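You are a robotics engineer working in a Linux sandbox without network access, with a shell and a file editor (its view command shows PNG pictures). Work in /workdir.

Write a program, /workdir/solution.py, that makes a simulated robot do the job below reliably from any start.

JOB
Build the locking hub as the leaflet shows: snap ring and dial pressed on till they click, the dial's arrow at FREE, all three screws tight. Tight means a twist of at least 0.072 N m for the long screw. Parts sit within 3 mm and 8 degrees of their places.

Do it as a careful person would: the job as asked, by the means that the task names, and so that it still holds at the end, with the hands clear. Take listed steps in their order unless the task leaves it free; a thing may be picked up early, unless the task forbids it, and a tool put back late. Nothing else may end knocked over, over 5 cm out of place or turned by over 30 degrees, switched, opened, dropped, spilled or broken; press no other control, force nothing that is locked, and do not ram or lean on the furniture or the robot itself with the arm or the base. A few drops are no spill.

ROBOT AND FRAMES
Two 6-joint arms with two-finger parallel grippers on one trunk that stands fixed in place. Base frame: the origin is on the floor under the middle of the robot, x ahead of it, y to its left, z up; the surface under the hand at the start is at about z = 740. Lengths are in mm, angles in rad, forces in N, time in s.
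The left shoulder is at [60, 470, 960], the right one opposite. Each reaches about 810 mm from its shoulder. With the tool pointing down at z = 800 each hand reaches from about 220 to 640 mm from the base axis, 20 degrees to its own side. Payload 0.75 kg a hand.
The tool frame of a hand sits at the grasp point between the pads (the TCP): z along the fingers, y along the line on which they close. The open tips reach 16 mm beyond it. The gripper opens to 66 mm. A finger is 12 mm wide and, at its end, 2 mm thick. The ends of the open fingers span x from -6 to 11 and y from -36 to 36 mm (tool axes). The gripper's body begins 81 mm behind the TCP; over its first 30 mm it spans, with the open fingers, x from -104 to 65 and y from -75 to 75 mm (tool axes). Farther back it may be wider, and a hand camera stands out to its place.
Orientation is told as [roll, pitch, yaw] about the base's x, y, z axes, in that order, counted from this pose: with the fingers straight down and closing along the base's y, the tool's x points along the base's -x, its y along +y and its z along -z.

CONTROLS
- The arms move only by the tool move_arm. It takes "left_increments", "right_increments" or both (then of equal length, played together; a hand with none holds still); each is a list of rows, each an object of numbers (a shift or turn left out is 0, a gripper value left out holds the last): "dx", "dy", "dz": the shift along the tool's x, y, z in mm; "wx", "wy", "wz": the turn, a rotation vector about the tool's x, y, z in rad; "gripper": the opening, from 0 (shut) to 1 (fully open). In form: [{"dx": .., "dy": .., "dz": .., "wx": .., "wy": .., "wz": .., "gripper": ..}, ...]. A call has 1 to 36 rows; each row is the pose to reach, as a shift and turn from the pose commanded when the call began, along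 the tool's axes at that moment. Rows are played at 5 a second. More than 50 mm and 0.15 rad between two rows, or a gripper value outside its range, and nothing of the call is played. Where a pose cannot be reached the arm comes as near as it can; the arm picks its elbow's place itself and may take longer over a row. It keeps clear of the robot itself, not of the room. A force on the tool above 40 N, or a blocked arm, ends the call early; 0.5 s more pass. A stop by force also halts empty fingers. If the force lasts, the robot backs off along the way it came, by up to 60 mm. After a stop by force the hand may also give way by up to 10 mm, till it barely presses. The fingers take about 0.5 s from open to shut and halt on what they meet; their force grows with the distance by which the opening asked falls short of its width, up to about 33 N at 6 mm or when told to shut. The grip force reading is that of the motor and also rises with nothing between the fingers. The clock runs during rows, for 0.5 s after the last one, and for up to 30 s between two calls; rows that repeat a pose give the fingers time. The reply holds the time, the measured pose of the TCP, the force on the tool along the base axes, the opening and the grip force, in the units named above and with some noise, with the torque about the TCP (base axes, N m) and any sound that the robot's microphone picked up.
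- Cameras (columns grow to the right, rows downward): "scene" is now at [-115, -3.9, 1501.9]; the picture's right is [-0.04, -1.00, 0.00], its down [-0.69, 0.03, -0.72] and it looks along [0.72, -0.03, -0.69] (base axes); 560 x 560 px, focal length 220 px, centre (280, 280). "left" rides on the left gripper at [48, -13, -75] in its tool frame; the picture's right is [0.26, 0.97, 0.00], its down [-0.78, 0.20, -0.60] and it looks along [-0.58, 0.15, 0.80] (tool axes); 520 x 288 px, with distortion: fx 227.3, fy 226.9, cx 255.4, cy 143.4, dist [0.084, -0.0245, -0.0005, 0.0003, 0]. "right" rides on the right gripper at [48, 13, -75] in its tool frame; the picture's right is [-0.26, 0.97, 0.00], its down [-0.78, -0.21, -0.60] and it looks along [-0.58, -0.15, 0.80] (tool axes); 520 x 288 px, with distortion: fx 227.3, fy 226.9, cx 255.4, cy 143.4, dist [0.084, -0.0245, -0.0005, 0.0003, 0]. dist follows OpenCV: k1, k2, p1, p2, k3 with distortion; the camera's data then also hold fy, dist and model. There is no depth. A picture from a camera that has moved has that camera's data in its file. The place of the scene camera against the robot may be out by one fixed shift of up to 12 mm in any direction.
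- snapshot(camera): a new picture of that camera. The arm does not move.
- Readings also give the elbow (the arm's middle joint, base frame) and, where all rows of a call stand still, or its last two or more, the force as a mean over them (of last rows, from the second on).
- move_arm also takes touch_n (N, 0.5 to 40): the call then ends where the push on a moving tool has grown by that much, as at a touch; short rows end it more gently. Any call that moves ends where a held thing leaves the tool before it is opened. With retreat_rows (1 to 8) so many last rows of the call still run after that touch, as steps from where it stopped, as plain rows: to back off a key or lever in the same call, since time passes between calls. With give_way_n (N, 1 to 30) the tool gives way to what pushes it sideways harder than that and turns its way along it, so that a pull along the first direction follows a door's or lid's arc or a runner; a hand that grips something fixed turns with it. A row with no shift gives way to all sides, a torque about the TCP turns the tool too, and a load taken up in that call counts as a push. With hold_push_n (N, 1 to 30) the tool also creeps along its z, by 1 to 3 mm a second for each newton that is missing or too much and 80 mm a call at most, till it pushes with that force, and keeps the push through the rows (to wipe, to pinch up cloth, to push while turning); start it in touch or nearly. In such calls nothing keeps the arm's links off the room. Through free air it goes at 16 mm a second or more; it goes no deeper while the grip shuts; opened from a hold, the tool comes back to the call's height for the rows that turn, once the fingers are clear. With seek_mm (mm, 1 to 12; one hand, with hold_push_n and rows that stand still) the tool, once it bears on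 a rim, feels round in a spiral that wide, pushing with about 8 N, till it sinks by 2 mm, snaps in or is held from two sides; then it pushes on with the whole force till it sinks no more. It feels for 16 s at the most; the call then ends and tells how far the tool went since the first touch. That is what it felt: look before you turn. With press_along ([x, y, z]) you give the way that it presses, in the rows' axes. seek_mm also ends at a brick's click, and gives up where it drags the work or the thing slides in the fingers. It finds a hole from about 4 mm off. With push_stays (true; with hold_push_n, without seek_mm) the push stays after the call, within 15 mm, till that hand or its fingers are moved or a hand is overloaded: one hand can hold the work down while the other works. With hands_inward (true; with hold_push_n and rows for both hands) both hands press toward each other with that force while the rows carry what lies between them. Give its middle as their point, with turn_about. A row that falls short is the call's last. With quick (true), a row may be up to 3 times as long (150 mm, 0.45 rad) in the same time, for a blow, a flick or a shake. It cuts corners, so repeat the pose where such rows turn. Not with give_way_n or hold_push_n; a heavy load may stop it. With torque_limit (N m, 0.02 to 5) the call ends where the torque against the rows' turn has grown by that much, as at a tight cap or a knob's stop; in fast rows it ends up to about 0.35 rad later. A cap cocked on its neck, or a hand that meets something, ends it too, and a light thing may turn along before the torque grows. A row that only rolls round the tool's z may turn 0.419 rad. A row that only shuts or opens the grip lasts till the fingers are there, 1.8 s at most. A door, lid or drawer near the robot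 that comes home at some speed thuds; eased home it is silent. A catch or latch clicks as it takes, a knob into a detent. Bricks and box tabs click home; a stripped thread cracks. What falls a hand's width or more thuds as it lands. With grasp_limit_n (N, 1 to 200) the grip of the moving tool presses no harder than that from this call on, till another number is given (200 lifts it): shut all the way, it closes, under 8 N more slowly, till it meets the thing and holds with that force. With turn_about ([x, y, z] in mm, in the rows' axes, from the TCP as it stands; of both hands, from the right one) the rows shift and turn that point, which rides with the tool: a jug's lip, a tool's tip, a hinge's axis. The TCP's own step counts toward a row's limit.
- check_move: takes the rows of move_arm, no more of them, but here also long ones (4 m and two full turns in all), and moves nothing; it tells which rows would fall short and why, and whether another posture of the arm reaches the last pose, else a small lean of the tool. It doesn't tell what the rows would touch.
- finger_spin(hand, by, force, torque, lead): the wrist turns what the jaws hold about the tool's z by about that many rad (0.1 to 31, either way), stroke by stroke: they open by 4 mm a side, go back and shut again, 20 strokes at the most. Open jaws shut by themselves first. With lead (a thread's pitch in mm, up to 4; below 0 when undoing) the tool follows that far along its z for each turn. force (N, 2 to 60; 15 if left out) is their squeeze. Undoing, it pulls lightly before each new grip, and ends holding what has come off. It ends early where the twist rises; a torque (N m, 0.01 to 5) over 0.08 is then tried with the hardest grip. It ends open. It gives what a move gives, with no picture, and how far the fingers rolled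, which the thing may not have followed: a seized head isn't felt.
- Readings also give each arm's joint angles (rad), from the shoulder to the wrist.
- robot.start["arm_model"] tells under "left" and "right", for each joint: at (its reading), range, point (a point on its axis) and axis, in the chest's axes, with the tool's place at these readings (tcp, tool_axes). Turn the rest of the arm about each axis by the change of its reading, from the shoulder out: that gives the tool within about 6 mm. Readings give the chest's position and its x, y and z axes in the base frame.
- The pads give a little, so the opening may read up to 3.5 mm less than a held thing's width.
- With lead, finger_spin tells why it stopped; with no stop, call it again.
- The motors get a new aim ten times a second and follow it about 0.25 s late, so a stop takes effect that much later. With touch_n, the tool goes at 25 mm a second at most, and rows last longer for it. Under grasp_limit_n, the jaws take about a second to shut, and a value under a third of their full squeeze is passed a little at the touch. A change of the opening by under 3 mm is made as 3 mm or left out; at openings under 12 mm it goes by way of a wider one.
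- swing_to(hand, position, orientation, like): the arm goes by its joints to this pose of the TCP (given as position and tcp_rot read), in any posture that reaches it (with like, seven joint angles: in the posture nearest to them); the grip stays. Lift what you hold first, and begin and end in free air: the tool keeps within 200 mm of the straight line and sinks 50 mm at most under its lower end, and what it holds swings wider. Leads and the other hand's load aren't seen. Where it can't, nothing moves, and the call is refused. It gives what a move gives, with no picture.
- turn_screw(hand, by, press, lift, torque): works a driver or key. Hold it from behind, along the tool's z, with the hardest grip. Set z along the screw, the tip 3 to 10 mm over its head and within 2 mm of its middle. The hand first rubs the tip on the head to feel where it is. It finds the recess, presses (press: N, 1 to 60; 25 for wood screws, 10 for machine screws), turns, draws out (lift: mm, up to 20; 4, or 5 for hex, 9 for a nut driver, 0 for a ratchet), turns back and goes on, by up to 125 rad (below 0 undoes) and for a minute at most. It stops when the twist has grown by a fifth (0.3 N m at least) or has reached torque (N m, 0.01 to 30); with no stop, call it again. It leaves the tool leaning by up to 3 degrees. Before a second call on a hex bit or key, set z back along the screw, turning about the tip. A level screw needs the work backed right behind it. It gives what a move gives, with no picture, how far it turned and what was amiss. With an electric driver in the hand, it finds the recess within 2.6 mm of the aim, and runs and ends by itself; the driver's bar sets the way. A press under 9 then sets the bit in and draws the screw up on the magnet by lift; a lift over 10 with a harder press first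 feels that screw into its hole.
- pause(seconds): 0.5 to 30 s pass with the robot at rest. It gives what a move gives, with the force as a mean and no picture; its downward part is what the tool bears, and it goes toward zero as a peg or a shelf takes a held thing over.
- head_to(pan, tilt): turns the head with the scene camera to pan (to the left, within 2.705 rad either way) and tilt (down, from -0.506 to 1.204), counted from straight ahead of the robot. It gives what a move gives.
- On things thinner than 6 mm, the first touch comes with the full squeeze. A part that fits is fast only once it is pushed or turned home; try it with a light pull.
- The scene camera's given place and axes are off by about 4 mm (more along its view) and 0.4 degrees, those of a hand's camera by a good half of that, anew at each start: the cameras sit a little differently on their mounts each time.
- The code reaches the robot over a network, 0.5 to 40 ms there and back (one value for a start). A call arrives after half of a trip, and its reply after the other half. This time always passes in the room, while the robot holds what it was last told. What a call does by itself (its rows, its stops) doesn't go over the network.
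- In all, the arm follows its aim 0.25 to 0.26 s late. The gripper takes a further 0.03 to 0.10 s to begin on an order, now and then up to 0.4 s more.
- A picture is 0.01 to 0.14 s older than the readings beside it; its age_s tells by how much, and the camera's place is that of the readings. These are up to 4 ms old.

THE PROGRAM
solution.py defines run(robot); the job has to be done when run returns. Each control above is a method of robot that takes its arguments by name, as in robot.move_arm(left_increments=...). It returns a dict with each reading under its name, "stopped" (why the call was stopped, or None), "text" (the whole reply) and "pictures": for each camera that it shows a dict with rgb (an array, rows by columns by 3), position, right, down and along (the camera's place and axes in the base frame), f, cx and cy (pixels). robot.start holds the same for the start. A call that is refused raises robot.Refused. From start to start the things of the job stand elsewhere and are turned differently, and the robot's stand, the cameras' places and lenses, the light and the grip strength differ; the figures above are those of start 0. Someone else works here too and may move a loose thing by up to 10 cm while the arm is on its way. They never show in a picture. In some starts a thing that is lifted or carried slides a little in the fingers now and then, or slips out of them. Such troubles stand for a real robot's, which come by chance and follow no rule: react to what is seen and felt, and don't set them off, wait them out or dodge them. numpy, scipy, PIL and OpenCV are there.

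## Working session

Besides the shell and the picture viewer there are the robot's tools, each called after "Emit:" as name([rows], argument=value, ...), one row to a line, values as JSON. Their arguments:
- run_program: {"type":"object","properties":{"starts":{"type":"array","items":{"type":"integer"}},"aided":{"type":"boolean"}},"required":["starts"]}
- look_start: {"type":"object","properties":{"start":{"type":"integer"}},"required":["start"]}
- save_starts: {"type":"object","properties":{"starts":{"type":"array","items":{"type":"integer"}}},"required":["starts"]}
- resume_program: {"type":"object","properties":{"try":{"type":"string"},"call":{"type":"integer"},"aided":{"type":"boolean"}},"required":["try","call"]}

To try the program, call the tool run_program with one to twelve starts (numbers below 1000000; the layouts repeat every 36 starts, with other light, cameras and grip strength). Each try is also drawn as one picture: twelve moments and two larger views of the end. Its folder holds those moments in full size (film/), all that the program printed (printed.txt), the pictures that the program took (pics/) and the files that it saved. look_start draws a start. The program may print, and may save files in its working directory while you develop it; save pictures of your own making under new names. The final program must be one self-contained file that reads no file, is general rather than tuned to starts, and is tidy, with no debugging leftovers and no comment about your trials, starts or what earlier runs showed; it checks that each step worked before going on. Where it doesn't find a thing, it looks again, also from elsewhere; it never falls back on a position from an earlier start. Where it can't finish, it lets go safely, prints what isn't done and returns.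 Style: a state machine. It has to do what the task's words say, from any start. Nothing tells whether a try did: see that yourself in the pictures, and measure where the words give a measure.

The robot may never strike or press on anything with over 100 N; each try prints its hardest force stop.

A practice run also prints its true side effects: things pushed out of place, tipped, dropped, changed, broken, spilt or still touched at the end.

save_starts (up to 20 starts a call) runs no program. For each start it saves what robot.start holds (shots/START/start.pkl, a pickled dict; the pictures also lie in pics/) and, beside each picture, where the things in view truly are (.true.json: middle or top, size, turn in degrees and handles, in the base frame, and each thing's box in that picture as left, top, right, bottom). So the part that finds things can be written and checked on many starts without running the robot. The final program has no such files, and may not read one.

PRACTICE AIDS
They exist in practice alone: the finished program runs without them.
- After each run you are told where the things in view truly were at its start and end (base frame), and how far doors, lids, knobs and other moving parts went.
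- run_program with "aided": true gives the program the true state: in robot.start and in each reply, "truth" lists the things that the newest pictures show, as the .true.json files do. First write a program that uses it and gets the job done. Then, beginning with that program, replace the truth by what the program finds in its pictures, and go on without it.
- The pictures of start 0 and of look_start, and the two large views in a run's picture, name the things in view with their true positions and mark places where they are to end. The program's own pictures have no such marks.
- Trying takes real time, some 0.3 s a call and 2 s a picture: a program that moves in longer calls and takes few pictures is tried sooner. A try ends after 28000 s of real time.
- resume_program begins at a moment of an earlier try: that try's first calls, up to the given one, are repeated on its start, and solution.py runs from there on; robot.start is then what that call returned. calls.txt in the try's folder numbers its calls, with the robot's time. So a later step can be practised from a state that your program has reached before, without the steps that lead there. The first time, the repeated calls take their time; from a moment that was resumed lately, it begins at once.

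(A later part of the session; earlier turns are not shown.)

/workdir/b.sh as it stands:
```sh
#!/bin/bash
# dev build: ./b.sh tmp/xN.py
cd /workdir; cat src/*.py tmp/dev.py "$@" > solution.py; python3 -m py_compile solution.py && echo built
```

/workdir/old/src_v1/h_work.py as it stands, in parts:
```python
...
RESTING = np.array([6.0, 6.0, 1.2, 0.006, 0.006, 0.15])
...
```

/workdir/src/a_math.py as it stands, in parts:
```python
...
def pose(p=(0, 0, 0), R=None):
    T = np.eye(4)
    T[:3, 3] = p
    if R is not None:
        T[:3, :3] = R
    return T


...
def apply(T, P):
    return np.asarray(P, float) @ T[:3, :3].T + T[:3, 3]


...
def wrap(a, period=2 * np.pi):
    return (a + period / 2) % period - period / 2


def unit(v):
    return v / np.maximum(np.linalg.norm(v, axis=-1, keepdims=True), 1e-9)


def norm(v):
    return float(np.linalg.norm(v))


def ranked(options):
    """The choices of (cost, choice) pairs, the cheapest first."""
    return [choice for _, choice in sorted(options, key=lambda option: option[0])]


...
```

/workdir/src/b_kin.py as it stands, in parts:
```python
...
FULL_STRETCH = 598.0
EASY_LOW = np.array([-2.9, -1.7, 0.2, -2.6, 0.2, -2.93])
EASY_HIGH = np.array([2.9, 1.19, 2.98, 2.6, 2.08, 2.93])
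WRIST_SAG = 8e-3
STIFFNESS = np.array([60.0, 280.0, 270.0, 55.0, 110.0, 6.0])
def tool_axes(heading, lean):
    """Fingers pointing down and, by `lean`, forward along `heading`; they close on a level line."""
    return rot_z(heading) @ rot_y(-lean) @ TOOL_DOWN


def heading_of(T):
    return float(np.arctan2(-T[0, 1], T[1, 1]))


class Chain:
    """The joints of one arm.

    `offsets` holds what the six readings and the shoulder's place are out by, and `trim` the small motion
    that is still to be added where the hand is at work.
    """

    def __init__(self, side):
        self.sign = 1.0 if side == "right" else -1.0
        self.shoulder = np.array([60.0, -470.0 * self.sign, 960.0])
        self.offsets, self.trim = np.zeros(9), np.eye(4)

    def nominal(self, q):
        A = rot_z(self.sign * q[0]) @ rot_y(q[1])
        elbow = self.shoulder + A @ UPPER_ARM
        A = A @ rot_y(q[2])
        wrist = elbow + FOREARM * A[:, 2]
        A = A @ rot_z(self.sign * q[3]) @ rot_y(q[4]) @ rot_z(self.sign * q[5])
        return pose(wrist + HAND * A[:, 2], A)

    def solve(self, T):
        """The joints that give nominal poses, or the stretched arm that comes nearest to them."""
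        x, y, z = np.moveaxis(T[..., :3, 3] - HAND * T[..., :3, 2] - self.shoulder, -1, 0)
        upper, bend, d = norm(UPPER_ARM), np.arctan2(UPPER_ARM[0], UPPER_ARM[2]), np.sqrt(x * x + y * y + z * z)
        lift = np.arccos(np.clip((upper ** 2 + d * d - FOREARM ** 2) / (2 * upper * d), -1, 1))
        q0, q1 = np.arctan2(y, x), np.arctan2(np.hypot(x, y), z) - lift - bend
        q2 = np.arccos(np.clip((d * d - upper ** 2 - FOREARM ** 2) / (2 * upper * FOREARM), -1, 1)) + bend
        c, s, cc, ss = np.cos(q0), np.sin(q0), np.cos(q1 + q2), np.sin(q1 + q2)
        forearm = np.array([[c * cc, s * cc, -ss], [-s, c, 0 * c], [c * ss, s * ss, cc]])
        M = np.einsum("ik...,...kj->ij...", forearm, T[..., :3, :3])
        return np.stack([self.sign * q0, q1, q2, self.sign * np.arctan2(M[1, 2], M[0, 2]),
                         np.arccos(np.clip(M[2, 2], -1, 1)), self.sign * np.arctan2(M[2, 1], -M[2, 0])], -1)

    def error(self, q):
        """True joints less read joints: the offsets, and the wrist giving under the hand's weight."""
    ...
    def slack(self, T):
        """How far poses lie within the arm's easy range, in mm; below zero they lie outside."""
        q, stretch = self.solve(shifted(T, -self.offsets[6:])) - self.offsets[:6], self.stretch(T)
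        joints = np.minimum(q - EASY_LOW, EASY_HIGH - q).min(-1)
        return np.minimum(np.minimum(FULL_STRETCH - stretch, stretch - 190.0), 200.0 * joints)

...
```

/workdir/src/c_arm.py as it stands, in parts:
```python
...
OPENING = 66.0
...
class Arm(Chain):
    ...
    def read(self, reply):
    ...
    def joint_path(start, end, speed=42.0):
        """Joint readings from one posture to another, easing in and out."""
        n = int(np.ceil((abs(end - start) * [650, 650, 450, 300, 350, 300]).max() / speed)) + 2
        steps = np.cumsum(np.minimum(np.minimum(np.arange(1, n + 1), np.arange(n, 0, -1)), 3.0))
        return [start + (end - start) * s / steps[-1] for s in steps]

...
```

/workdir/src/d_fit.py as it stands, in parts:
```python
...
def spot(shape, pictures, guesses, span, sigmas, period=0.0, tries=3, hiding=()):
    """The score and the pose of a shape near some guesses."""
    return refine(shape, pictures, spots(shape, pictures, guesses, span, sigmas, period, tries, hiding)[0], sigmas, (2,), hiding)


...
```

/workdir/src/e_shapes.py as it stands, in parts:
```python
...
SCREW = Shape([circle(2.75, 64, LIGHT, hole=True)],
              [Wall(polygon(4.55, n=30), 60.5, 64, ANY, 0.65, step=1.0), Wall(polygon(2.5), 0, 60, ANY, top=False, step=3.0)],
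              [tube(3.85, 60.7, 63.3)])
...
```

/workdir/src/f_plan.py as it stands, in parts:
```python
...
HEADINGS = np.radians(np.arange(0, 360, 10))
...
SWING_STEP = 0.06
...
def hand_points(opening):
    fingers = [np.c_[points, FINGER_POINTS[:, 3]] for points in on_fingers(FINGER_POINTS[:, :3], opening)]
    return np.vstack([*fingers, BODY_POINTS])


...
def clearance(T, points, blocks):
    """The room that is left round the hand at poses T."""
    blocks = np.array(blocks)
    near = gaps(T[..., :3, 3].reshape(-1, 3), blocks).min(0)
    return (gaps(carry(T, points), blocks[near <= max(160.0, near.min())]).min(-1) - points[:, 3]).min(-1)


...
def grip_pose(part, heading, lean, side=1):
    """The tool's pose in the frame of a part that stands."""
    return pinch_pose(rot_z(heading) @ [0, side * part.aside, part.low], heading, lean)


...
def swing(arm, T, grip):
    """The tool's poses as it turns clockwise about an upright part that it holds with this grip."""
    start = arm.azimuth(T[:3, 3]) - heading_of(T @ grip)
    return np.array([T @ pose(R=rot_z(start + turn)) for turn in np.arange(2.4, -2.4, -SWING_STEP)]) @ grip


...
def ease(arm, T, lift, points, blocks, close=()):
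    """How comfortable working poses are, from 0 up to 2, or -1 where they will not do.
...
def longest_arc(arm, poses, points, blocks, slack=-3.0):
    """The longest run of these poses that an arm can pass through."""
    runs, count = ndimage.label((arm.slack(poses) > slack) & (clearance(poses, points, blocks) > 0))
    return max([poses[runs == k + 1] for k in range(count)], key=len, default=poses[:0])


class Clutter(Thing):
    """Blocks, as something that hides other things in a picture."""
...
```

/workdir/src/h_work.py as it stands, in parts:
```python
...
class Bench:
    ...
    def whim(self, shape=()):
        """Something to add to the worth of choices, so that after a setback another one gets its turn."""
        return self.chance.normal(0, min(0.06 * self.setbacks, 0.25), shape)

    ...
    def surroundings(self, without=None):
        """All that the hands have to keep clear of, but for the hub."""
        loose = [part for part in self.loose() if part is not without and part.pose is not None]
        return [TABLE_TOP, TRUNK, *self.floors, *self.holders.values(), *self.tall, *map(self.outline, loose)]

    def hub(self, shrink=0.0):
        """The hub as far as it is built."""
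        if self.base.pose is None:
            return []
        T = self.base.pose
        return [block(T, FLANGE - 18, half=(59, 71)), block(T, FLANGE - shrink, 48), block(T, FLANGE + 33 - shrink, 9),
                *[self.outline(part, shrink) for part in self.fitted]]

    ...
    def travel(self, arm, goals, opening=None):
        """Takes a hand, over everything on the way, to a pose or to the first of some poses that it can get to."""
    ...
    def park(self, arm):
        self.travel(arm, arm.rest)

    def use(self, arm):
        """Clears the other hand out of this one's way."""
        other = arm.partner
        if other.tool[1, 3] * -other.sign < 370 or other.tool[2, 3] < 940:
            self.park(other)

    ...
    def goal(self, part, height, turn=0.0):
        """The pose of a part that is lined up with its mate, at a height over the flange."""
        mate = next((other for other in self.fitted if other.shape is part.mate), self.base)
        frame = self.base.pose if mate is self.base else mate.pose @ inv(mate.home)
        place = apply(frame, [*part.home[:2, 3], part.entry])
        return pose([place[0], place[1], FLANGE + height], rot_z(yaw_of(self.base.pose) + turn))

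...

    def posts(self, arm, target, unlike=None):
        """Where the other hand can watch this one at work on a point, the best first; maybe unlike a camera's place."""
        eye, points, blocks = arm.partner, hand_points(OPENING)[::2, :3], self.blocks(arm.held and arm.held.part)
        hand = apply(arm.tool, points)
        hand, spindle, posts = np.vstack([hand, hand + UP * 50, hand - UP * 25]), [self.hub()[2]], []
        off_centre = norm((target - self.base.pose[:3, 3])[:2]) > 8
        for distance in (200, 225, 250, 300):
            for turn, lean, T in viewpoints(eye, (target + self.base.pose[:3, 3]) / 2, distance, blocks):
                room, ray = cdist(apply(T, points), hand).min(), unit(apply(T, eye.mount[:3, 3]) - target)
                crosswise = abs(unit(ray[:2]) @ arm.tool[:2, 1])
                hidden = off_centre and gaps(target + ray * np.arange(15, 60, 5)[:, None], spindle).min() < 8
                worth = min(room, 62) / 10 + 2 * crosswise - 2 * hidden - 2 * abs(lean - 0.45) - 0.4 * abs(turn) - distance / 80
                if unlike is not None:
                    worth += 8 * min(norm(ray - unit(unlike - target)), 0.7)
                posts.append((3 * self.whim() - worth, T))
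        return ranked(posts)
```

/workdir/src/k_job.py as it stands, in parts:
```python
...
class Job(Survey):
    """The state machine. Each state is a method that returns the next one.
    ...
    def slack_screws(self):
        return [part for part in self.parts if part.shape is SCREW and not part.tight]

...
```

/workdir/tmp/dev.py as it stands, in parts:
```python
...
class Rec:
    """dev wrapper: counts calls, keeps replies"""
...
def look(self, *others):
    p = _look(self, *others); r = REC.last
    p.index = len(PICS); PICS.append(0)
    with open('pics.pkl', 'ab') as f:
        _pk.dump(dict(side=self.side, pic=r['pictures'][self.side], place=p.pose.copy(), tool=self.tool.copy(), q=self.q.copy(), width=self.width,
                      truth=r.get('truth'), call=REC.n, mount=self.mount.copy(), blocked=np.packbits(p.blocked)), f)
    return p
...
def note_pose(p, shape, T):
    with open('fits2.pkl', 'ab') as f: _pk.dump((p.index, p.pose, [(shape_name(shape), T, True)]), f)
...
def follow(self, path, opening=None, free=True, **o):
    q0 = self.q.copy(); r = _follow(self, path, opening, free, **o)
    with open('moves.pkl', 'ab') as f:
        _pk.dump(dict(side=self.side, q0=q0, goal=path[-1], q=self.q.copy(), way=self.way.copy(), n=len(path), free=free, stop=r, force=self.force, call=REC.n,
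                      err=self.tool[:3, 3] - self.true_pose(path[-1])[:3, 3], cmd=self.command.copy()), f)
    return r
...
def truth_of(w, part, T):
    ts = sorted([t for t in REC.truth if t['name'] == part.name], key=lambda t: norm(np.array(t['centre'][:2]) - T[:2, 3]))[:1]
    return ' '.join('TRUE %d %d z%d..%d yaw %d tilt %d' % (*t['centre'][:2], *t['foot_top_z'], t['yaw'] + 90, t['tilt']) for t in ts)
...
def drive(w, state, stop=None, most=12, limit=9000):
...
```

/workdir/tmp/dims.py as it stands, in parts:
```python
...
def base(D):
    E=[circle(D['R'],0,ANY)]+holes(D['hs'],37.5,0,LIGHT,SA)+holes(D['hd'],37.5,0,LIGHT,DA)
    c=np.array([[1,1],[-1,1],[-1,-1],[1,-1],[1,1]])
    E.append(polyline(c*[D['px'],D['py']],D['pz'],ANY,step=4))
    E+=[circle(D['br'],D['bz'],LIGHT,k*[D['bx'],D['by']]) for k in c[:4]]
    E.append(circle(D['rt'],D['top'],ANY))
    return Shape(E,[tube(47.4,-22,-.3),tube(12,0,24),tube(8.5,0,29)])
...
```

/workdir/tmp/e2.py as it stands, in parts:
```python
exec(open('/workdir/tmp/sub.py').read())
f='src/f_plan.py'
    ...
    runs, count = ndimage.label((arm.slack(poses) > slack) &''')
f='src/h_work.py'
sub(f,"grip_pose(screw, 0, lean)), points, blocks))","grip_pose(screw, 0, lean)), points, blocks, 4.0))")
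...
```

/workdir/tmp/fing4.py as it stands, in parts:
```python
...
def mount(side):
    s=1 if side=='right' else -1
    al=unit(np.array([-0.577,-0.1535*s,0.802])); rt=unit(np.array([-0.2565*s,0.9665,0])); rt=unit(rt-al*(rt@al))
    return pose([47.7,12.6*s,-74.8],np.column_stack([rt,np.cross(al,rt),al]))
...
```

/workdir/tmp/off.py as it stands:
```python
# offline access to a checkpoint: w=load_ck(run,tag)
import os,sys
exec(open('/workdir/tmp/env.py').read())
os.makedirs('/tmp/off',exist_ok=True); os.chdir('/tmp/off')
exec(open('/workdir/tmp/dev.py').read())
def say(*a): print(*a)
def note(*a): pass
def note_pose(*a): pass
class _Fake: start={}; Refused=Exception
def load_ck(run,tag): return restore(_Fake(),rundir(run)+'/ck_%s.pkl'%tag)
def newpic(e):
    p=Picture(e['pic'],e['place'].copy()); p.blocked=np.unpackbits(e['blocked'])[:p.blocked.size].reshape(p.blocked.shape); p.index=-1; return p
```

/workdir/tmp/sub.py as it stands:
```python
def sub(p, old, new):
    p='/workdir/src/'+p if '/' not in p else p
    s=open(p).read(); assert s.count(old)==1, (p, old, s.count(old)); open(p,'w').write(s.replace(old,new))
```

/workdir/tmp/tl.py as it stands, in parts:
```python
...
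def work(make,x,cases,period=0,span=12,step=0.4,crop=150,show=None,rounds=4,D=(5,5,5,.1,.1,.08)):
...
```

```bash
cd /workdir; export OMP_NUM_THREADS=1 OPENBLAS_NUM_THREADS=1; cp -r src old/src_055b 2>/dev/null; python3 - <<'E'
exec(open('tmp/sub.py').read())
sub('src/b_kin.py','''    that is still to be added where the hand is at work.
    """''','''    that is still to be added where the hand is at work. `bend` tells whether the wrist is bent down (1) or up (-1).
    """''')
sub('src/b_kin.py','''        self.offsets, self.trim = np.zeros(9), np.eye(4)
''','''        self.offsets, self.trim, self.bend = np.zeros(9), np.eye(4), 1
''')
sub('src/b_kin.py','''        M = np.einsum("ik...,...kj->ij...", forearm, T[..., :3, :3])
        return np.stack([self.sign * q0, q1, q2, self.sign * np.arctan2(M[1, 2], M[0, 2]),
                         np.arccos(np.clip(M[2, 2], -1, 1)), self.sign * np.arctan2(M[2, 1], -M[2, 0])], -1)
''','''        M = np.einsum("ik...,...kj->ij...", forearm, T[..., :3, :3])
        q4, M = self.bend * np.arccos(np.clip(M[2, 2], -1, 1)), self.bend * M
        return np.stack([self.sign * q0, q1, q2, self.sign * np.arctan2(M[1, 2], M[0, 2]),
                         q4, self.sign * np.arctan2(M[2, 1], -M[2, 0])], -1)
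''')
sub('src/b_kin.py','''        joints = np.minimum(q - EASY_LOW, EASY_HIGH - q).min(-1)
''','''        joints = np.minimum(np.minimum(q - EASY_LOW, EASY_HIGH - q).min(-1), self.bend * q[..., 4] - LEAST_BEND)
''')
sub('src/b_kin.py','''EASY_LOW = np.array([-2.9, -1.7, 0.2, -2.6, 0.2, -2.93])''','''EASY_LOW = np.array([-2.9, -1.7, 0.2, -2.6, -1.7, -2.93])''')
sub('src/b_kin.py','''WRIST_SAG = 8e-3''','''LEAST_BEND = 0.2
WRIST_SAG = 8e-3''')
E
cat > tmp/t7.py <<'E'
exec(open('/workdir/tmp/off.py').read())
def say(*a): pass
for r in sys.argv[1:]:
    w=load_ck('055_start'+r,'c13'); d=w.driver
    arm=w.arms[1]; blocks=w.surroundings(d)
    print(r,w.base.pose[:2,3].round(),'driver',d.pose[:3,3].round())
    for bend,leans in ((1,np.arange(0.4,1.01,0.1)),(-1,np.arange(1.0,1.55,0.1))):
      arm.bend=bend; out=[]
      for lean in leans:
        g=grip_pose(d,0,lean); grips = np.array([grip_pose(d, heading, lean) for heading in HEADINGS])
        comfort = ease(arm, d.pose @ grips, 50, hand_points(d.opening), blocks, w.hub())
        out.append('%.1f:%s/%.1f'%(lean,','.join('%d'%np.degrees(SWING_STEP*len(longest_arc(arm,swing(arm,w.goal(s,63),g),hand_points(d.span),blocks,4.0))) for s in w.slack_screws()),comfort.max()))
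      print('  ',*out)
E
python3 tmp/t7.py 39 42 43 46 53 72 74
```

```text
39 [503. -16.] driver [ 607. -247.  745.]
   0.4:0,75,147/2.0 0.5:65,99,151/2.0 0.6:85,113,154/2.0 0.7:99,120,158/2.0 0.8:110,127,158/2.0 0.9:113,61,72/2.0 1.0:51,58,72/2.0
   1.0:48,55,68/2.0 1.1:51,58,161/2.0 1.2:123,134,161/2.0 1.3:127,134,161/2.0 1.4:120,134,154/2.0 1.5:120,130,154/2.0
42 [548.  34.] driver [ 601. -279.  745.]
   0.4:0,0,0/2.0 0.5:0,0,55/2.0 0.6:0,0,79/2.0 0.7:0,44,96/2.0 0.8:30,65,106/2.0 0.9:58,79,113/2.0 1.0:68,37,48/2.0
   1.0:27,34,44/2.0 1.1:30,34,51/2.0 1.2:30,41,120/2.0 1.3:85,99,120/2.0 1.4:85,99,120/2.0 1.5:79,92,116/2.0
43 [491. 136.] driver [ 645. -152.  745.]
   0.4:0,0,0/1.6 0.5:0,0,0/2.0 0.6:0,0,0/2.0 0.7:0,0,48/2.0 0.8:0,0,68/2.0 0.9:0,10,79/2.0 1.0:20,44,34/2.0
   1.0:0,10,37/2.0 1.1:17,24,37/2.0 1.2:17,24,44/2.0 1.3:20,27,99/2.0 1.4:58,65,99/2.0 1.5:51,65,92/2.0
46 [503.  89.] driver [ 565. -269.  749.]
   0.4:0,0,0/2.0 0.5:0,0,24/2.0 0.6:0,0,65/2.0 0.7:0,0,85/2.0 0.8:0,44,99/2.0 0.9:44,65,106/2.0 1.0:58,72,48/2.0
   1.0:20,27,41/2.0 1.1:24,27,44/2.0 1.2:24,30,51/2.0 1.3:30,85,113/2.0 1.4:79,85,113/2.0 1.5:72,85,110/2.0
53 [444. -65.] driver [ 578. -251.  745.]
   0.4:161,189,264/2.0 0.5:161,189,244/2.0 0.6:165,185,230/2.0 0.7:165,182,223/2.0 0.8:168,89,99/2.0 0.9:75,82,96/2.0 1.0:75,85,99/2.0
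   1.0:75,79,85/2.0 1.1:165,171,178/2.0 1.2:165,168,175/2.0 1.3:161,165,168/2.0 1.4:161,161,161/2.0 1.5:154,154,154/2.0
72 [495. -66.] driver [ 605. -360.  746.]
   0.4:103,140,199/2.0 0.5:120,147,195/2.0 0.6:127,151,192/2.0 0.7:134,154,189/2.0 0.8:137,154,85/2.0 0.9:61,68,82/2.0 1.0:61,68,82/2.0
   1.0:61,68,79/2.0 1.1:68,158,171/2.0 1.2:144,158,168/2.0 1.3:144,158,165/2.0 1.4:140,154,161/2.0 1.5:137,151,154/2.0
74 [445.  88.] driver [515. -90. 747.]
   0.4:0,0,65/2.0 0.5:0,0,92/2.0 0.6:0,37,106/2.0 0.7:51,68,120/2.0 0.8:72,85,123/2.0 0.9:85,92,58/2.0 1.0:41,44,58/2.0
   1.0:37,41,55/2.0 1.1:37,41,58/2.0 1.2:41,48,134/2.0 1.3:99,106,134/2.0 1.4:99,106,134/2.0 1.5:96,99,127/2.0
```

```bash
cd /workdir
cat src/i_survey.py | sed -n 1,120p; sed -n 1,284p src/d_fit.py | grep -n "^def \|^class \|    def " 
```

```text
# ---------------------------------------------------------------- finding things

FAR_VIEWS = [(0.0, 0.0, 210), (-0.8, 0.3, 210), (0.8, 0.3, 210), (0.0, 0.45, 300)]
NEAR_VIEWS = [(0.0, 0.6, 150), (-0.8, 0.3, 150), (0.8, 0.3, 150)]
OVERLOOKS = [(200, 560, 0.25), (200, 490, 0.8), (200, 350, 0.25), (200, 210, 0.25), (200, 70, 0.8), (200, 70, 0.25),
             (330, 70, -0.3), (400, 140, -0.3), (470, 210, -0.3), (470, 140, 0.8), (470, 280, 0.8), (470, 350, -0.3),
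             (470, 420, -0.3), (470, 490, -0.3), (330, 490, -0.3), (330, 350, -0.3)]
CELL = 3.0
TILE = 20
GRID = np.stack(np.meshgrid(np.arange(170, 900, CELL), np.arange(-760, 760, CELL), TABLE, indexing="ij"), -1)[:, :, 0]
FAR_OFF = np.array([1.5, 1.5, 1.5, 0.006, 0.006, 0.006])
RESTING = np.array([6.0, 6.0, 3.0, 0.012, 0.012, 0.15])
LEANING = np.array([6.0, 6.0, 4.0, 0.1, 0.1, 0.15])
TILTS = [rot_exp(polar(tilt, a)) for tilt in (0.22, 0.48) for a in np.arange(8) * np.pi / 4]


def view_worth(picture, P):
    """How well a picture shows these points: best from near and from above, and not at all if they are hidden."""
    ray = picture.pose[:3, 3] - P
    distance = np.linalg.norm(ray, axis=-1)
    return picture.clear(picture.project(P)) * (ray[..., 2] / distance) * np.minimum(300.0 / distance, 1.3) ** 2


def best_views(pictures, P, count=3, hiding=()):
    """The few pictures that show some points best and well; one at least."""
    views = []
    for picture in pictures:
        worth = view_worth(picture, P)
        for other in hiding if worth.any() else ():
            worth = worth * (1 - 0.7 * other.shape.hides(P, picture.pose[:3, 3]))
        views.append((-worth.mean() * (worth > 0).mean() * (worth.max() > 0.15), picture))
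    return ranked(views)[:np.clip(sum(cost < -0.03 for cost, _ in views), 1, count)]


def table_colour(pictures, middle):
    """The commonest colour of the table round a point, as one camera sees it."""
    P = GRID[::4, ::4][np.linalg.norm((GRID[::4, ::4] - middle) / [200, 450, 1e3], np.inf, -1) < 1]
    worth = np.array([view_worth(picture, P) for picture in pictures])
    tones = np.array([sample(picture.tones, picture.project(P[None]))[0] for picture in pictures])
    tones = tones[worth.argmax(0), np.arange(len(P))][worth.max(0) > 0.2]
    alike = cdist(*[tones - 0.8 * (tones @ LIGHT)[:, None]] * 2) < 4.0
    return np.median(tones[alike[alike.sum(1).argmax()]], 0)


def table_maps(pictures, middle):
    """Tells for the grid where it has the colour of the table round a point, where that of wood, and where edges show.

    From here on, the pictures' tones count from the table's.
    """
    usual = {side: table_colour([picture for picture in pictures if picture.side == side], middle) for side in ("left", "right")}
    worth = np.array([view_worth(picture, GRID) for picture in pictures])
    good, votes = worth > np.maximum(0.5 * worth.max(0), 0.08), 0.0
    for picture, counts in zip(pictures, good):
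        picture.tones -= usual[picture.side]
        change = ndimage.gaussian_filter(picture.tones, (0.8, 0.8, 0))
        light = change @ LIGHT
        alike = np.linalg.norm(change - light[..., None], axis=-1) < 5.5
        alike &= abs(light - np.median(np.append(light[alike], 0))) < 30.0
        edgy = np.hypot(*picture.slopes).max(-1) * (picture.blocked == 0) > 3.0
        marks = np.float32(np.dstack([alike, change @ BLUE < -28.0, ndimage.maximum_filter(edgy, 9)]))
        votes = votes + counts * np.moveaxis(sample(marks, picture.project(GRID)), -1, 0)
    return votes > np.array([0.6, 0.6, 0.45])[:, None, None] * good.sum(0)


def table_margin(bare):
    """How far the grid's points lie inside the table's edge."""
    patches, _ = ndimage.label(ndimage.binary_opening(bare, iterations=4))
    largest = patches == np.bincount(patches[patches > 0]).argmax()
    inside = cv2.fillConvexPoly(np.zeros(bare.shape, np.uint8), cv2.convexHull(cv2.findNonZero(np.uint8(largest))), 1)
    return CELL * ndimage.distance_transform_edt(np.pad(inside, 1))[1:-1, 1:-1]


def footprint(mask, half, turns, allowed):
    """The pose of the rectangle on the table that a mask over the grid fills best, with none of it round about."""
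    ticks = np.arange(-int(norm(half) / CELL) - 5, int(norm(half) / CELL) + 6) * CELL
    P, found = np.stack(np.meshgrid(ticks, ticks, -1e3, indexing="ij"), -1)[:, :, 0], []
    for turn in turns:
        depth = gaps(P, [block(pose(R=rot_z(turn)), 0.0, half=half)])[..., 0]
        inside, outside = (depth > -25) & (depth < -2), (depth > 2) & (depth < 12)
        value = allowed * cv2.filter2D(mask.astype(np.float32), -1, inside / inside.sum() - outside / outside.sum())
        found.append((-value.max(), pose(GRID.reshape(-1, 3)[value.argmax()], rot_z(turn))))
    return ranked(found)[0]


def likely_places(shape, attitudes, pictures, floor, wanted, count):
    """The poses over the wanted points of the grid at which a shape's outline lies best on the pictures' edges."""
    value = np.zeros((len(attitudes), 3, *wanted.shape))
    for row, column in product(range(0, wanted.shape[0], TILE), range(0, wanted.shape[1], TILE)):
        tile = np.s_[row:row + TILE, column:column + TILE]
        P = floor[tile][wanted[tile]]
        for (j, picture), (k, A) in product(enumerate(best_views(pictures, P) if len(P) else []), enumerate(attitudes)):
            value[k, j][tile][wanted[tile]] = agreement(shape, picture, shifted(A, P.mean(0)), P - P.mean(0))
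    value = np.sort(ndimage.maximum_filter(value, (1, 1, 3, 3)) + 0.1 * value, 1)
    value = 0.65 * value[:, 2] + 0.35 * value[:, 1]
    best = value.max(0) * wanted
    tops = np.argwhere((best == ndimage.maximum_filter(best, 9)) & (best > 0.15))
    return ranked((-best[i, j], shifted(attitudes[value[:, i, j].argmax()], floor[i, j])) for i, j in tops)[:count]


def rod_bonus(fit, rod):
    """What adds to a rod's score: lying, it is not of wood and its edges end with it; a pin that stands is dark."""
    views = {view: view.pose @ fit.between(view, rod) for view in fit.poses if isinstance(view, Picture)}
    axis = np.arange(3, 24, 3)[None, :, None] * UP
    tones = np.array([np.median(sample(view.tones, view.project(apply(T, axis)))[0], 0) for view, T in views.items()])
    if lying(fit.poses[rod]):
        length = rod.shape.tubes[0, 5] + 4.0
        onward = np.mean([agreement(rod.shape, view, T, np.outer([-length, length], T[:3, 2])) for view, T in views.items()], 0)
        return -0.25 * np.mean(tones @ BLUE < -15.0) - max(onward.max() - 0.12, 0)
    return (rod.shape is PIN) * (0.35 * np.mean(abs(tones @ LIGHT + 52.0) < 16.0) - 0.2)


def confirm(shape, pictures, guesses, span, sigmas, period=0.0, hiding=()):
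    """The score and the pose of a shape near some guesses, by the pictures that show that place best."""
    outline, count = shape.outline(1e3 * UP + 300.0), 5 if shape is PIN else 3
    views, found = best_views(pictures, apply(guesses[0], outline[::5, :3]), count, hiding), []
    for start in spots(shape, views[:1], guesses, span, sigmas, period, 3 + len(guesses) // 4, hiding)[:4] + guesses[:1]:
        thing = Thing(shape, start)
        doubts = {thing: doubt(sigmas, thing, pose(start[:3, 3])), **{view: doubt(FAR_OFF, view, start) for view in views}}
8:def polygon(radius, centre=(0, 0), n=None):
15:def rounded_square(half, power=2.7):
20:def rectangle(half_x, half_y, centre=(0, 0)):
24:def segment(a, b, out, tone, n):
30:def rim(corners, z, tone, step=2.0, hole=False):
37:def circle(radius, z, tone, centre=(0, 0), hole=False):
41:def tube(outer, z0, z1, inner=0.0, centre=(0, 0)):
45:class Wall:
48:    def __init__(self, corners, z0, z1, tone, bevel=0.3, foot=True, top=True, brow=None, hole=False, step=2.0):
60:    def outline(self, eye):
74:class Shape:
77:    def __init__(self, edges=(), walls=(), tubes=()):
80:    def outline(self, eye):
84:    def hides(self, P, eye):
96:class Thing:
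99:    def __init__(self, shape, pose):
103:def edges_in_view(shape, T, eye, others=()):
111:def project_edges(picture, T, edges):
121:def edge_strength(slope, edges):
127:class Match:
130:    def __init__(self, picture, T, edges, reach):
147:    def weigh(self, T, scale):
159:def doubt(sigmas, node=None, about=None):
165:class Fit:
171:    def __init__(self, things, pictures, doubts, reaches=(5, 3, 2), starts=(), riding=(), hiding=()):
183:    def between(self, a, b):
186:    def visible(self, thing, picture, others):
190:    def settle(self, doubts, riding, scale):
210:    def covariance(self, node):
213:    def score(self, *nodes, least=20):
219:def agreement(shape, picture, T, shifts, hiding=()):
232:def peaks(shape, picture, guesses, span, count, hiding=()):
244:def best_turns(shape, pictures, T, period, count=2):
252:def refine(shape, pictures, T, sigmas, reaches=(5, 3, 2), hiding=()):
259:def spots(shape, pictures, guesses, span, sigmas, period=0.0, tries=3, hiding=()):
268:def spot(shape, pictures, guesses, span, sigmas, period=0.0, tries=3, hiding=()):
273:def fit_mount(data, sign, width):
```

```bash
cd /workdir; sed -n 120,285p src/i_survey.py; sed -n 150,284p src/d_fit.py
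```

```text
        doubts = {thing: doubt(sigmas, thing, pose(start[:3, 3])), **{view: doubt(FAR_OFF, view, start) for view in views}}
        fit = Fit([thing], views, doubts, (4, 2), hiding=hiding)
        found.append((fit.score(least=0.4 * count * len(outline)) + rod_bonus(fit, thing), fit.poses[thing]))
    return best_of(found)


class Survey(Bench):
    """Finds the base, the parts and what they stand on, in pictures from the hands' cameras."""

    def __init__(self, robot):
        super().__init__(robot)
        self.area, self.stores = None, {}

    def overlook(self, arm, x, y, heading=0.25):
        """A picture from high over a place on the arm's side of the table; after a setback, from a little elsewhere."""
        T = pose([x + abs(120 * self.whim()), -arm.sign * (y + abs(200 * self.whim())), 965], tool_axes(heading * arm.sign, 0))
        self.use(arm)
        self.travel(arm, arm.leant(T, arm.mount[:3, 3]), OPENING)
        return arm.look(arm.partner)

    def find_base(self):
        """Looks for the base from over the table, from one place after another; tells which arm saw it."""
        for (x, y), arm in product(((220, 130), (360, 130), (300, 320)), self.arms):
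            picture = self.overlook(arm, x, y)
            guesses = [pose([x + 210, -arm.sign * (y - 110), FLANGE], rot_z(turn)) for turn in (0, 0.09, -0.09)]
            score, found = spot(BASE, [picture], guesses, 160, [15, 15, 15, 0.07, 0.07, 0.1], tries=10)
            say('base pic', picture.index, 'score %.2f' % score, untwist(found) * DEG)
            if score > SEEN:
                self.base.pose, self.sightings = pose([*found[:2, 3], FLANGE], rot_z(yaw_of(found))), []
                return arm
        raise Trouble("the base is not found")

    def gauge(self, arm, wishes, base_doubt=1e-3):
        """Measures an arm's errors by looking at the base from several sides."""
        self.use(arm)
        for wish in wishes:
            known = any(hand is arm for hand, *_ in self.sightings)
            views = [(abs(np.array([turn, lean, distance]) - wish) @ [1, 2, 0.012] + self.whim(), T)
                     for distance in range(150, 331, 30)
                     for turn, lean, T in viewpoints(arm, self.base.pose[:3, 3], distance, self.blocks())]
            self.travel(arm, ranked(views), OPENING)
            span, sigmas = (16, [6, 6, 6, 0.04, 0.04, 0.04]) if known else (60, [20, 20, 15, 0.08, 0.08, 0.1])
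            self.locate(arm, arm.look(), arm.q, span, sigmas)
            self.calibrate(base_doubt)
        if sum(hand is arm for hand, *_ in self.sightings) < 3:
            raise Trouble("the base is not seen well")

    def survey(self):
        """Looks over the whole table, and finds what stands on it."""
        for arm in self.arms:
            arm.set_trim(np.eye(4))
        pictures = [self.overlook(arm, *place) for arm in self.arms for place in OVERLOOKS]
        bare, wood, edgy = table_maps(pictures, self.base.pose[:3, 3])
        if not self.find_fixtures(pictures, bare, wood) and not self.floors:
            raise Trouble("the board and the screws' holder are not found")
        self.find_parts(pictures, edgy)

    def find_fixtures(self, pictures, bare, wood):
        """Finds the table's edge, the board, the screws' holder and the leaflet; tells whether it did."""
        margin, turns, sigmas = table_margin(bare), np.arange(-1.55, 1.6, 0.05), [10, 10, 2, 0.005, 0.005, 0.05]
        guess = footprint(wood & (margin > 0), (75, 100), turns, margin > 50)
        first, board = best_of(confirm(BOARD, pictures, [guess @ pose(R=rot_z(turn))], 16, sigmas) for turn in (0, np.pi))
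        beside = gaps(GRID, [block(board, FLANGE, half=(75, 100))])[..., 0] > 10
        guess = footprint(wood & beside & (margin > 0), (30, 70), turns, margin > 50)
        second, holder = confirm(HOLDER, pictures, [guess @ pose(R=rot_z(turn)) for turn in (0, 0.08, -0.08)], 25, sigmas)
        behind = (margin > 0) & (GRID[..., 0] > self.base.pose[0, 3] + 150)
        leaflet = footprint(~bare, (96, 210), np.arange(-0.5, 0.51, 0.04), behind)
        say('fixtures %.2f %.2f' % (first, second), *[np.r_[T[:3, 3], np.degrees(yaw_of(T))] for T in (board, holder, leaflet)])
        self.found = board, holder, leaflet
        if min(first, second) < SEEN:
            return False
        board, holder = (pose([*T[:2, 3], TABLE], rot_z(yaw_of(T))) for T in (board, holder))
        self.stores = {WASHER: [board @ pose([-35, 10, 24])], SNAP_RING: [board @ pose([-40, -60, 24])],
                       PIN: [board @ pose([x, 69.6, 12]) for x in (-35.4, 35.4)],
                       SCREW: [holder @ pose([0, y, 12]) for y in (-40, 0, 40)]}
        self.floors = [block(board, TABLE + 12, half=(75, 100)), block(board @ pose([0, 70, 0]), TABLE + 18, half=(50, 14)),
                       block(self.stores[WASHER][0], TABLE + 24, 11), block(self.stores[SNAP_RING][0], TABLE + 24, 8),
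                       block(holder, TABLE + 12, half=(30, 70))]
        self.holders[SCREW] = block(holder, TABLE + 52, half=(15, 60))
        self.tall = [block(leaflet, TABLE + 53 * (k + 1), half=(105 - 17 * k, 230)) for k in range(5)]
        self.area, sparse = (margin > 10) & (GRID[..., 0] < 780), np.s_[::5, ::5]
        self.tabletop, self.margin = GRID[sparse][self.area[sparse]], margin[sparse][self.area[sparse]]
        return True

    def others(self, part):
        """What a part cannot stand in the midst of."""
        known = [other for other in (*self.parts, self.driver) if other.pose is not None and other is not part]
        holders = [holder for shape, holder in self.holders.items() if shape is not part.shape]
        return [block(self.base.pose, FLANGE + 33, 14), *self.tall, *holders, *map(self.outline, known)]

    def possible(self, part, T):
        hull = part.hull(T)
        if lying(T) and gaps(hull.mean(0), self.grounds()[1:]).min() < 1.5:
            return False
        on_hub = part.dropped and hull[:, 2].min() > FLANGE - 3
        return on_hub or gaps(np.r_[hull.mean(0)[:2], TABLE], self.others(part)).min() > 0.4 * part.radius

    def in_store(self, part, T):
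        return any(norm((T - store)[:3, 3]) < 9 and not lying(T) for store in self.stores.get(part.shape, []))

    def credit(self, part, T):
        """What adds to the score of a part's pose: that its store is there, less the times that it was doubted there."""
        return 0.15 * self.in_store(part, T) - 0.12 * sum(norm((part.hull(T).mean(0) - place)[:2]) < 10 for place in part.doubted)

    def weigh_up(self, part, pictures, guesses, floor):
        """The scores and the poses of a part near some guesses. Beside a step, it may lean on that."""
        hiding = [Clutter(self.blocks(part))]
        found = [confirm(part.shape, pictures, [T], 9, LEANING if part.leans(T) else RESTING, part.period, hiding) for T in guesses]
        found = [(score + self.credit(part, T), T) for score, T in found if self.possible(part, T)]
        for k, T in enumerate(ranked((-score, T) for score, T in found if score > 0.18)[:4]):
            place = part.hull(T).mean(0)
            heights = floor[np.hypot(*(floor - place)[..., :2].T).T < part.radius + 22][:, 2]
            if np.ptp(heights) > 0 and not part.rod and (k == 0 or best_of(found)[0] < SURE):
                guesses = [part.laid(R, [*place[:2], heights.min()]) for R in TILTS]
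                score, S = confirm(part.shape, pictures, guesses, 15, LEANING, part.period, hiding)
                found += [(score - 0.04, S)] * bool(part.leans(S) and self.possible(part, S))
        return found

    def seek_on_hub(self, part, pictures):
        """The scores and the poses of a part that may have fallen on the hub."""
        axes = part.attitudes()[-1] if part.rod else [np.eye(3), *TILTS]
        places = [self.base.pose[:3, 3] + UP * height for height in np.arange(part.entry, max(part.entry - 30, -3), -7.0)]
        return [confirm(part.shape, pictures, [part.laid(R, place) for R in axes], 48, LEANING, part.period) for place in places]

    def follow_lead(self, part):
        """Takes a part to be at the next place at which it may have been seen."""
        part.leads = [T for T in part.leads if self.possible(part, T)]
        part.pose = part.leads.pop(0) if part.leads else None
        if part is self.driver and part.pose is not None:
            self.holders[DRIVER] = block(part.pose, TABLE + 40, 36)

    def doubt_place(self, part, gone=False):
        """Lets the other places at which a part may have been seen have their turn, and this one last or not at all."""
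        part.doubted += [part.hull(part.pose).mean(0)] * part.rod
        if part.leads or gone:
            part.leads += [part.pose] * (not gone)
            self.follow_lead(part)

    def find_parts(self, pictures, edgy):
        """Finds each loose part: where it was, or else, the large ones first, in its store or anywhere on the table."""
        grounds, to_edge = self.grounds(), CELL * ndimage.distance_transform_edt(~edgy)
        floor = GRID + UP * np.where(gaps(GRID - UP, grounds) < 0, grounds[:, 6] - TABLE, 0).max(-1, keepdims=True)
        for part in self.loose():
            score, T = best_of(self.weigh_up(part, pictures, [] if part.pose is None else [part.pose], floor))
            if part.pose is not None: say(' expected', part.name, '%.2f' % score); part.score = score
            part.pose = T if score > SEEN else None
        for part in sorted((part for part in self.loose() if part.pose is None), key=lambda part: -part.radius):
            wanted = self.area & (to_edge < part.radius) & (gaps(GRID, self.others(part)).min(-1) > 0.5 * part.radius)
            found = self.weigh_up(part, pictures, self.stores.get(part.shape, []), floor)
            for axes in part.attitudes():
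                if best_of(found)[0] < SURE:
                    attitudes = [part.laid(R, np.zeros(3)) for R in axes]
                    places = likely_places(part.shape, attitudes, pictures, floor, wanted, 6 + len(axes))
                    found += self.weigh_up(part, pictures, places, floor)
            if part.dropped and best_of(found)[0] < SURE:
                found += self.seek_on_hub(part, pictures)
            part.leads, least = [], max(UNSEEN, best_of(found)[0] - 0.25)
            for T in ranked((-score, T) for score, T in found if score > least):
                if len(part.leads) < 5 and all(norm((T - lead)[:2, 3]) > 12 for lead in part.leads):
                    part.leads.append(T)
            if best_of(found)[0] > SEEN:
                self.follow_lead(part)
            part.score = best_of(found)[0]; say(' sought', part.name, '%.2f' % part.score, len(part.leads), None if part.pose is None else (np.round(part.pose[:3, 3]), round(np.degrees(tilt_of(part.pose)))), '' if part.pose is None else truth_of(self, part, part.pose))
        for part in self.loose():
            if part.pose is None:
                self.follow_lead(part)
        miss = ((self.targets - self.picture.pixels(P)) * self.across).sum(1)
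        gain = self.across * self.picture.focal / P[:, 2:]
        push = np.c_[gain, -(gain * P[:, :2]).sum(1) / P[:, 2]] @ T[:3, :3]
        J = np.c_[push, np.cross(self.points, push)]
        trust = self.weights / (1 + (miss / scale) ** 2) ** 2
        self.merit = float((np.sqrt(self.weights) / (1 + miss ** 4)).sum())
        return J.T @ (J * trust[:, None]), J.T @ (trust * miss)


def doubt(sigmas, node=None, about=None):
    """The covariance of a pose from its doubts in mm and rad: along its own axes, or those of another frame."""
    A = np.eye(6) if node is None else adjoint(inv(node.pose) @ about)
    return A @ np.diag(np.square(sigmas)) @ A.T


class Fit:
    """Fits things to pictures. Those things and cameras whose doubt is given move; the others stay.

    `riding` names the camera that a thing is carried with. `hiding` lists things that only hide the others.
    """

    def __init__(self, things, pictures, doubts, reaches=(5, 3, 2), starts=(), riding=(), hiding=()):
        self.poses = {node: node.pose for node in (*things, *pictures, *hiding)}
        self.poses.update(starts)
        self.slots = {node: slice(6 * k, 6 * k + 6) for k, node in enumerate(doubts)}
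        for reach in reaches:
            views = [(picture, thing, self.visible(thing, picture, (*things, *hiding)))
                     for picture in pictures for thing in things]
            self.matches = {(picture, thing): Match(picture, self.between(picture, thing), edges, reach)
                            for picture, thing, edges in views if len(edges)}
            for k in range(4):
                self.settle(doubts, dict(riding), max(0.5, 0.35 * reach * 0.7 ** k))

    def between(self, a, b):
        return inv(self.poses[a]) @ self.poses[b]

    def visible(self, thing, picture, others):
        return edges_in_view(thing.shape, self.poses[thing], self.poses[picture][:3, 3],
                             [(other.shape, self.poses[other]) for other in others if other is not thing])

    def settle(self, doubts, riding, scale):
        """One step toward the poses that agree best with the matches and with what was believed."""
        ties = [(*pair, *match.weigh(self.between(*pair), scale)) for pair, match in self.matches.items()]
        for node, covariance in doubts.items():
            carrier, information = riding.get(node), np.linalg.inv(covariance)
            believed = self.poses[carrier] @ inv(carrier.pose) @ node.pose if carrier else node.pose
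            ties.append((carrier, node, information, -information @ untwist(inv(believed) @ self.poses[node])))
        self.information, total = np.zeros((6 * len(doubts),) * 2), np.zeros(6 * len(doubts))
        for a, b, information, pull in ties:
            A = np.zeros((6, len(total)))
            if a in self.slots:
                A[:, self.slots[a]] = -adjoint(self.between(b, a))
            if b in self.slots:
                A[:, self.slots[b]] = np.eye(6)
            self.information += A.T @ information @ A
            total += A.T @ pull
        step = np.linalg.solve(self.information, total)
        for node, slot in self.slots.items():
            self.poses[node] = self.poses[node] @ twist(step[slot])

    def covariance(self, node):
        return np.linalg.inv(self.information)[self.slots[node], self.slots[node]]

    def score(self, *nodes, least=20):
        """The share of the edges in view that were found in their places: of all, of a thing, or in a picture."""
        matches = [match for pair, match in self.matches.items() if all(node in pair for node in nodes)]
        return sum(match.merit for match in matches) / max(sum(match.seen for match in matches), least)


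def agreement(shape, picture, T, shifts, hiding=()):
    """How well the outline of a shape at pose T lies on the picture's edges, for each of some shifts."""
    edges = edges_in_view(shape, T, picture.pose[:3, 3], [(other.shape, other.pose) for other in hiding])
    if not len(edges):
        return np.zeros(len(shifts))
    edges = edges[::1 + len(edges) * len(shifts) // 150000]
    across = project_edges(picture, inv(picture.pose) @ T, edges)[2]
    uv = picture.project(apply(T, edges[:, :3])[:, None] + shifts)
    slope = sum(sample(picture.slopes[k], uv) * across[:, k, None, None] for k in (0, 1))
    clear = picture.clear(uv)
    return (np.clip(edge_strength(slope, edges) / 4, -0.3, 1) * clear).sum(0) / np.maximum(clear.sum(0), len(edges) / 2)


def peaks(shape, picture, guesses, span, count, hiding=()):
    """The likeliest poses of a shape among those that lie within `span` mm beside some guesses."""
    step = max(norm(guesses[0][:3, 3] - picture.pose[:3, 3]) / 150.0, span / 40.0)
    ticks = np.arange(-int(span / step), int(span / step) + 1) * step
    shifts, found = np.array([[x, y, 0.0] for x in ticks for y in ticks]), []
    for guess in guesses:
        value = agreement(shape, picture, guess, shifts, hiding).reshape(len(ticks), -1)
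        found += [(value.flat[k], shifted(guess, shifts[k]))
                  for k in np.flatnonzero(value == ndimage.maximum_filter(value, 5))]
    return [T for _, T in sorted(found, key=lambda peak: -peak[0])[:count]]


def best_turns(shape, pictures, T, period, count=2):
    """The likeliest turns of a shape about its own axis."""
    turns = [T @ pose(R=rot_z(a)) for a in np.arange(0, period, 0.06)]
    merit = [sum(agreement(shape, picture, S, np.zeros((1, 3)))[0] for picture in pictures) for S in turns]
    best = np.flatnonzero(merit == ndimage.maximum_filter1d(merit, 5, mode="wrap"))
    return [turns[k] for k in sorted(best, key=lambda k: -merit[k])[:count]]


def refine(shape, pictures, T, sigmas, reaches=(5, 3, 2), hiding=()):
    """The score and the pose of a shape that is fitted from a guess."""
    thing = Thing(shape, T)
    fit = Fit([thing], pictures, {thing: doubt(sigmas, thing, pose(T[:3, 3]))}, reaches, hiding=hiding)
    return fit.score(), fit.poses[thing]


def spots(shape, pictures, guesses, span, sigmas, period=0.0, tries=3, hiding=()):
    """Poses of a shape near some guesses, the likeliest first; at any turn if its look repeats only after `period`."""
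    starts = peaks(shape, pictures[-1], guesses, span, tries, hiding)
    if period:
        centred = [refine(shape, pictures, T, np.r_[sigmas[:5], 1e-3], (4, 2), hiding)[1] for T in starts]
        starts = [S for T in centred for S in best_turns(shape, pictures, T, period)]
    return ranked((-score, T) for score, T in (refine(shape, pictures, T, sigmas, hiding=hiding) for T in starts))


def spot(shape, pictures, guesses, span, sigmas, period=0.0, tries=3, hiding=()):
    """The score and the pose of a shape near some guesses."""
    return refine(shape, pictures, spots(shape, pictures, guesses, span, sigmas, period, tries, hiding)[0], sigmas, (2,), hiding)


def fit_mount(data, sign, width):
    """A hand camera's true place on its hand, from the outline of the fingers."""
    near, far, back, outer = FINGER
    one = [(0.85 * near + 0.15 * far, 0.85 * far + 0.15 * near, [0, -1, 1], 8),
           (0.97 * far + 0.03 * back, back, [-1, -1, 0], 25), (0.95 * near + 0.05 * outer, outer, [1, 0, 0.3], 25)]
    edges = [segment(*on_fingers(np.array([a, b]), width)[k], np.array(out) * [1, side, 1], DARK, n)
             for a, b, out, n in one for k, side in enumerate((1, -1))]
    fingers, picture = Thing(Shape(edges), inv(nominal_mount(sign))), Picture(data, np.eye(4))
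    fits = [Fit([fingers], [picture], {fingers: doubt([3, 3, 3, 0.004, 0.004, 0.004])}, (8, 5, 3, 2),
                {fingers: fingers.pose @ pose(3.5 * (np.array(shift) - 1))}) for shift in np.ndindex(3, 3, 3)]
    best = max(fits, key=Fit.score)
    return best.score(), inv(best.poses[fingers])
```

```bash
cd /workdir; python3 - <<'E'
exec(open('tmp/sub.py').read())
sub('src/h_work.py','''    def posts(self, arm, target, unlike=None):''','''    def views_down(self, arm, point):
        """Poses from which a hand's camera looks straight down on a point from close by, the best first."""
        points, blocks, views = hand_points(OPENING), self.blocks(), []
        for heading, lean, ahead in product(HEADINGS[::2], np.arange(-0.7, 0, 0.1), (-18, 0, 18)):
            R, sight = tool_axes(heading, lean), np.array([ahead, 0.0, 38.0]) - arm.mount[:3, 3]
            T = pose(point - R @ (arm.mount[:3, 3] + sight), R)
            views.append((np.arccos(-unit(sight) @ R[2]) + 0.001 * abs(ahead) + self.whim() / 3, T))
        return [(cost, T) for cost, T in views if arm.slack(T) > 4 and clearance(T, points, blocks) > 8]

    def posts(self, arm, target, unlike=None):''')
E
cat > tmp/x26.py <<'E'
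def run(robot):
    w = Job(Rec(robot))
    drive(w, w.prepare, lambda w, s: s == w.choose, most=3)
    arm = w.arms[0]
    for k, screw in enumerate(w.parts[10:13]):
        if screw.pose is None: continue
        used = []
        for n in range(3):
            top = apply(screw.pose, [0, 0, 64])
            views = [(c + sum(0.3 * (abs(wrap(heading_of(T) - h)) < 0.9) for h in used), T) for c, T in w.views_down(arm, top)]
            if not views: say('no views'); break
            w.use(arm)
            T = w.travel(arm, ranked(views), OPENING); used.append(heading_of(T))
            p = arm.look()
            score, found = spot(SCREW, [p], [screw.pose], 6, RESTING * [1, 1, 0.3, 1, 1, 1], hiding=[Clutter(w.blocks(screw))])
            v = p.pose[:3, 3] - apply(found, [0, 0, 64])
            say('TOP', k, 'pic', p.index, 'score %.2f' % score, 'd %.0f a %.0f' % (norm(v), np.degrees(np.arccos(v[2] / norm(v)))), 'heading', round(np.degrees(used[-1])), truth_of(w, screw, found))
            note_pose(p, SCREW, found)
    arm = w.arms[1]
    w.use(arm); w.park(arm)
    J = lambda: np.array(arm.reply['right_joint angles'])
    q = np.array([0.2, -0.3, 2.3, 0.0, 0.3, 0.0]); say('neutral', arm.nominal(q)[:3, 3], np.arccos(-arm.nominal(q)[2, 2]))
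    arm.follow(arm.joint_path(arm.q, q)); say('plus', J())
    q2 = q * [1, 1, 1, 1, -1, 1]
    arm.bend = -1
    arm.follow(arm.joint_path(q, q2)); say('minus by rows', J(), arm.q)
    if J()[5] < 0:
        for target in ([0.2, -0.3, 2.3, 1.2, -0.8, -0.6], [0.2, -0.3, 2.3, -1.2, -0.8, 0.6], q2):
            arm.follow(arm.joint_path(arm.q, np.array(target))); say('  moved', J(), arm.q)
        arm.bend = 1
        arm.follow(arm.joint_path(q2, q)); say('plus by rows', J(), arm.q)
    say('DONE real', _time.time() - _t0)
E
python3 - <<'E'
import numpy as np
exec(open('/workdir/src/a_math.py').read()); exec(open('/workdir/src/b_kin.py').read())
c=Chain('right')
for q in ([0.2,-0.3,2.3,0,.3,0],[0.2,-0.3,2.3,0,-.3,0],[0.2,-0.3,2.3,1.2,-.8,-.6]):
    T=c.nominal(np.array(q)); print(T[:3,3].round(),np.arccos(-T[2,2]))
E
./b.sh tmp/x26.py
```

```text
[ 442. -393. 1006.] 0.8415926535897935
[ 490. -383. 1114.] 1.4415926535897934
[ 468. -524. 1129.] 1.517200735512973
built
```

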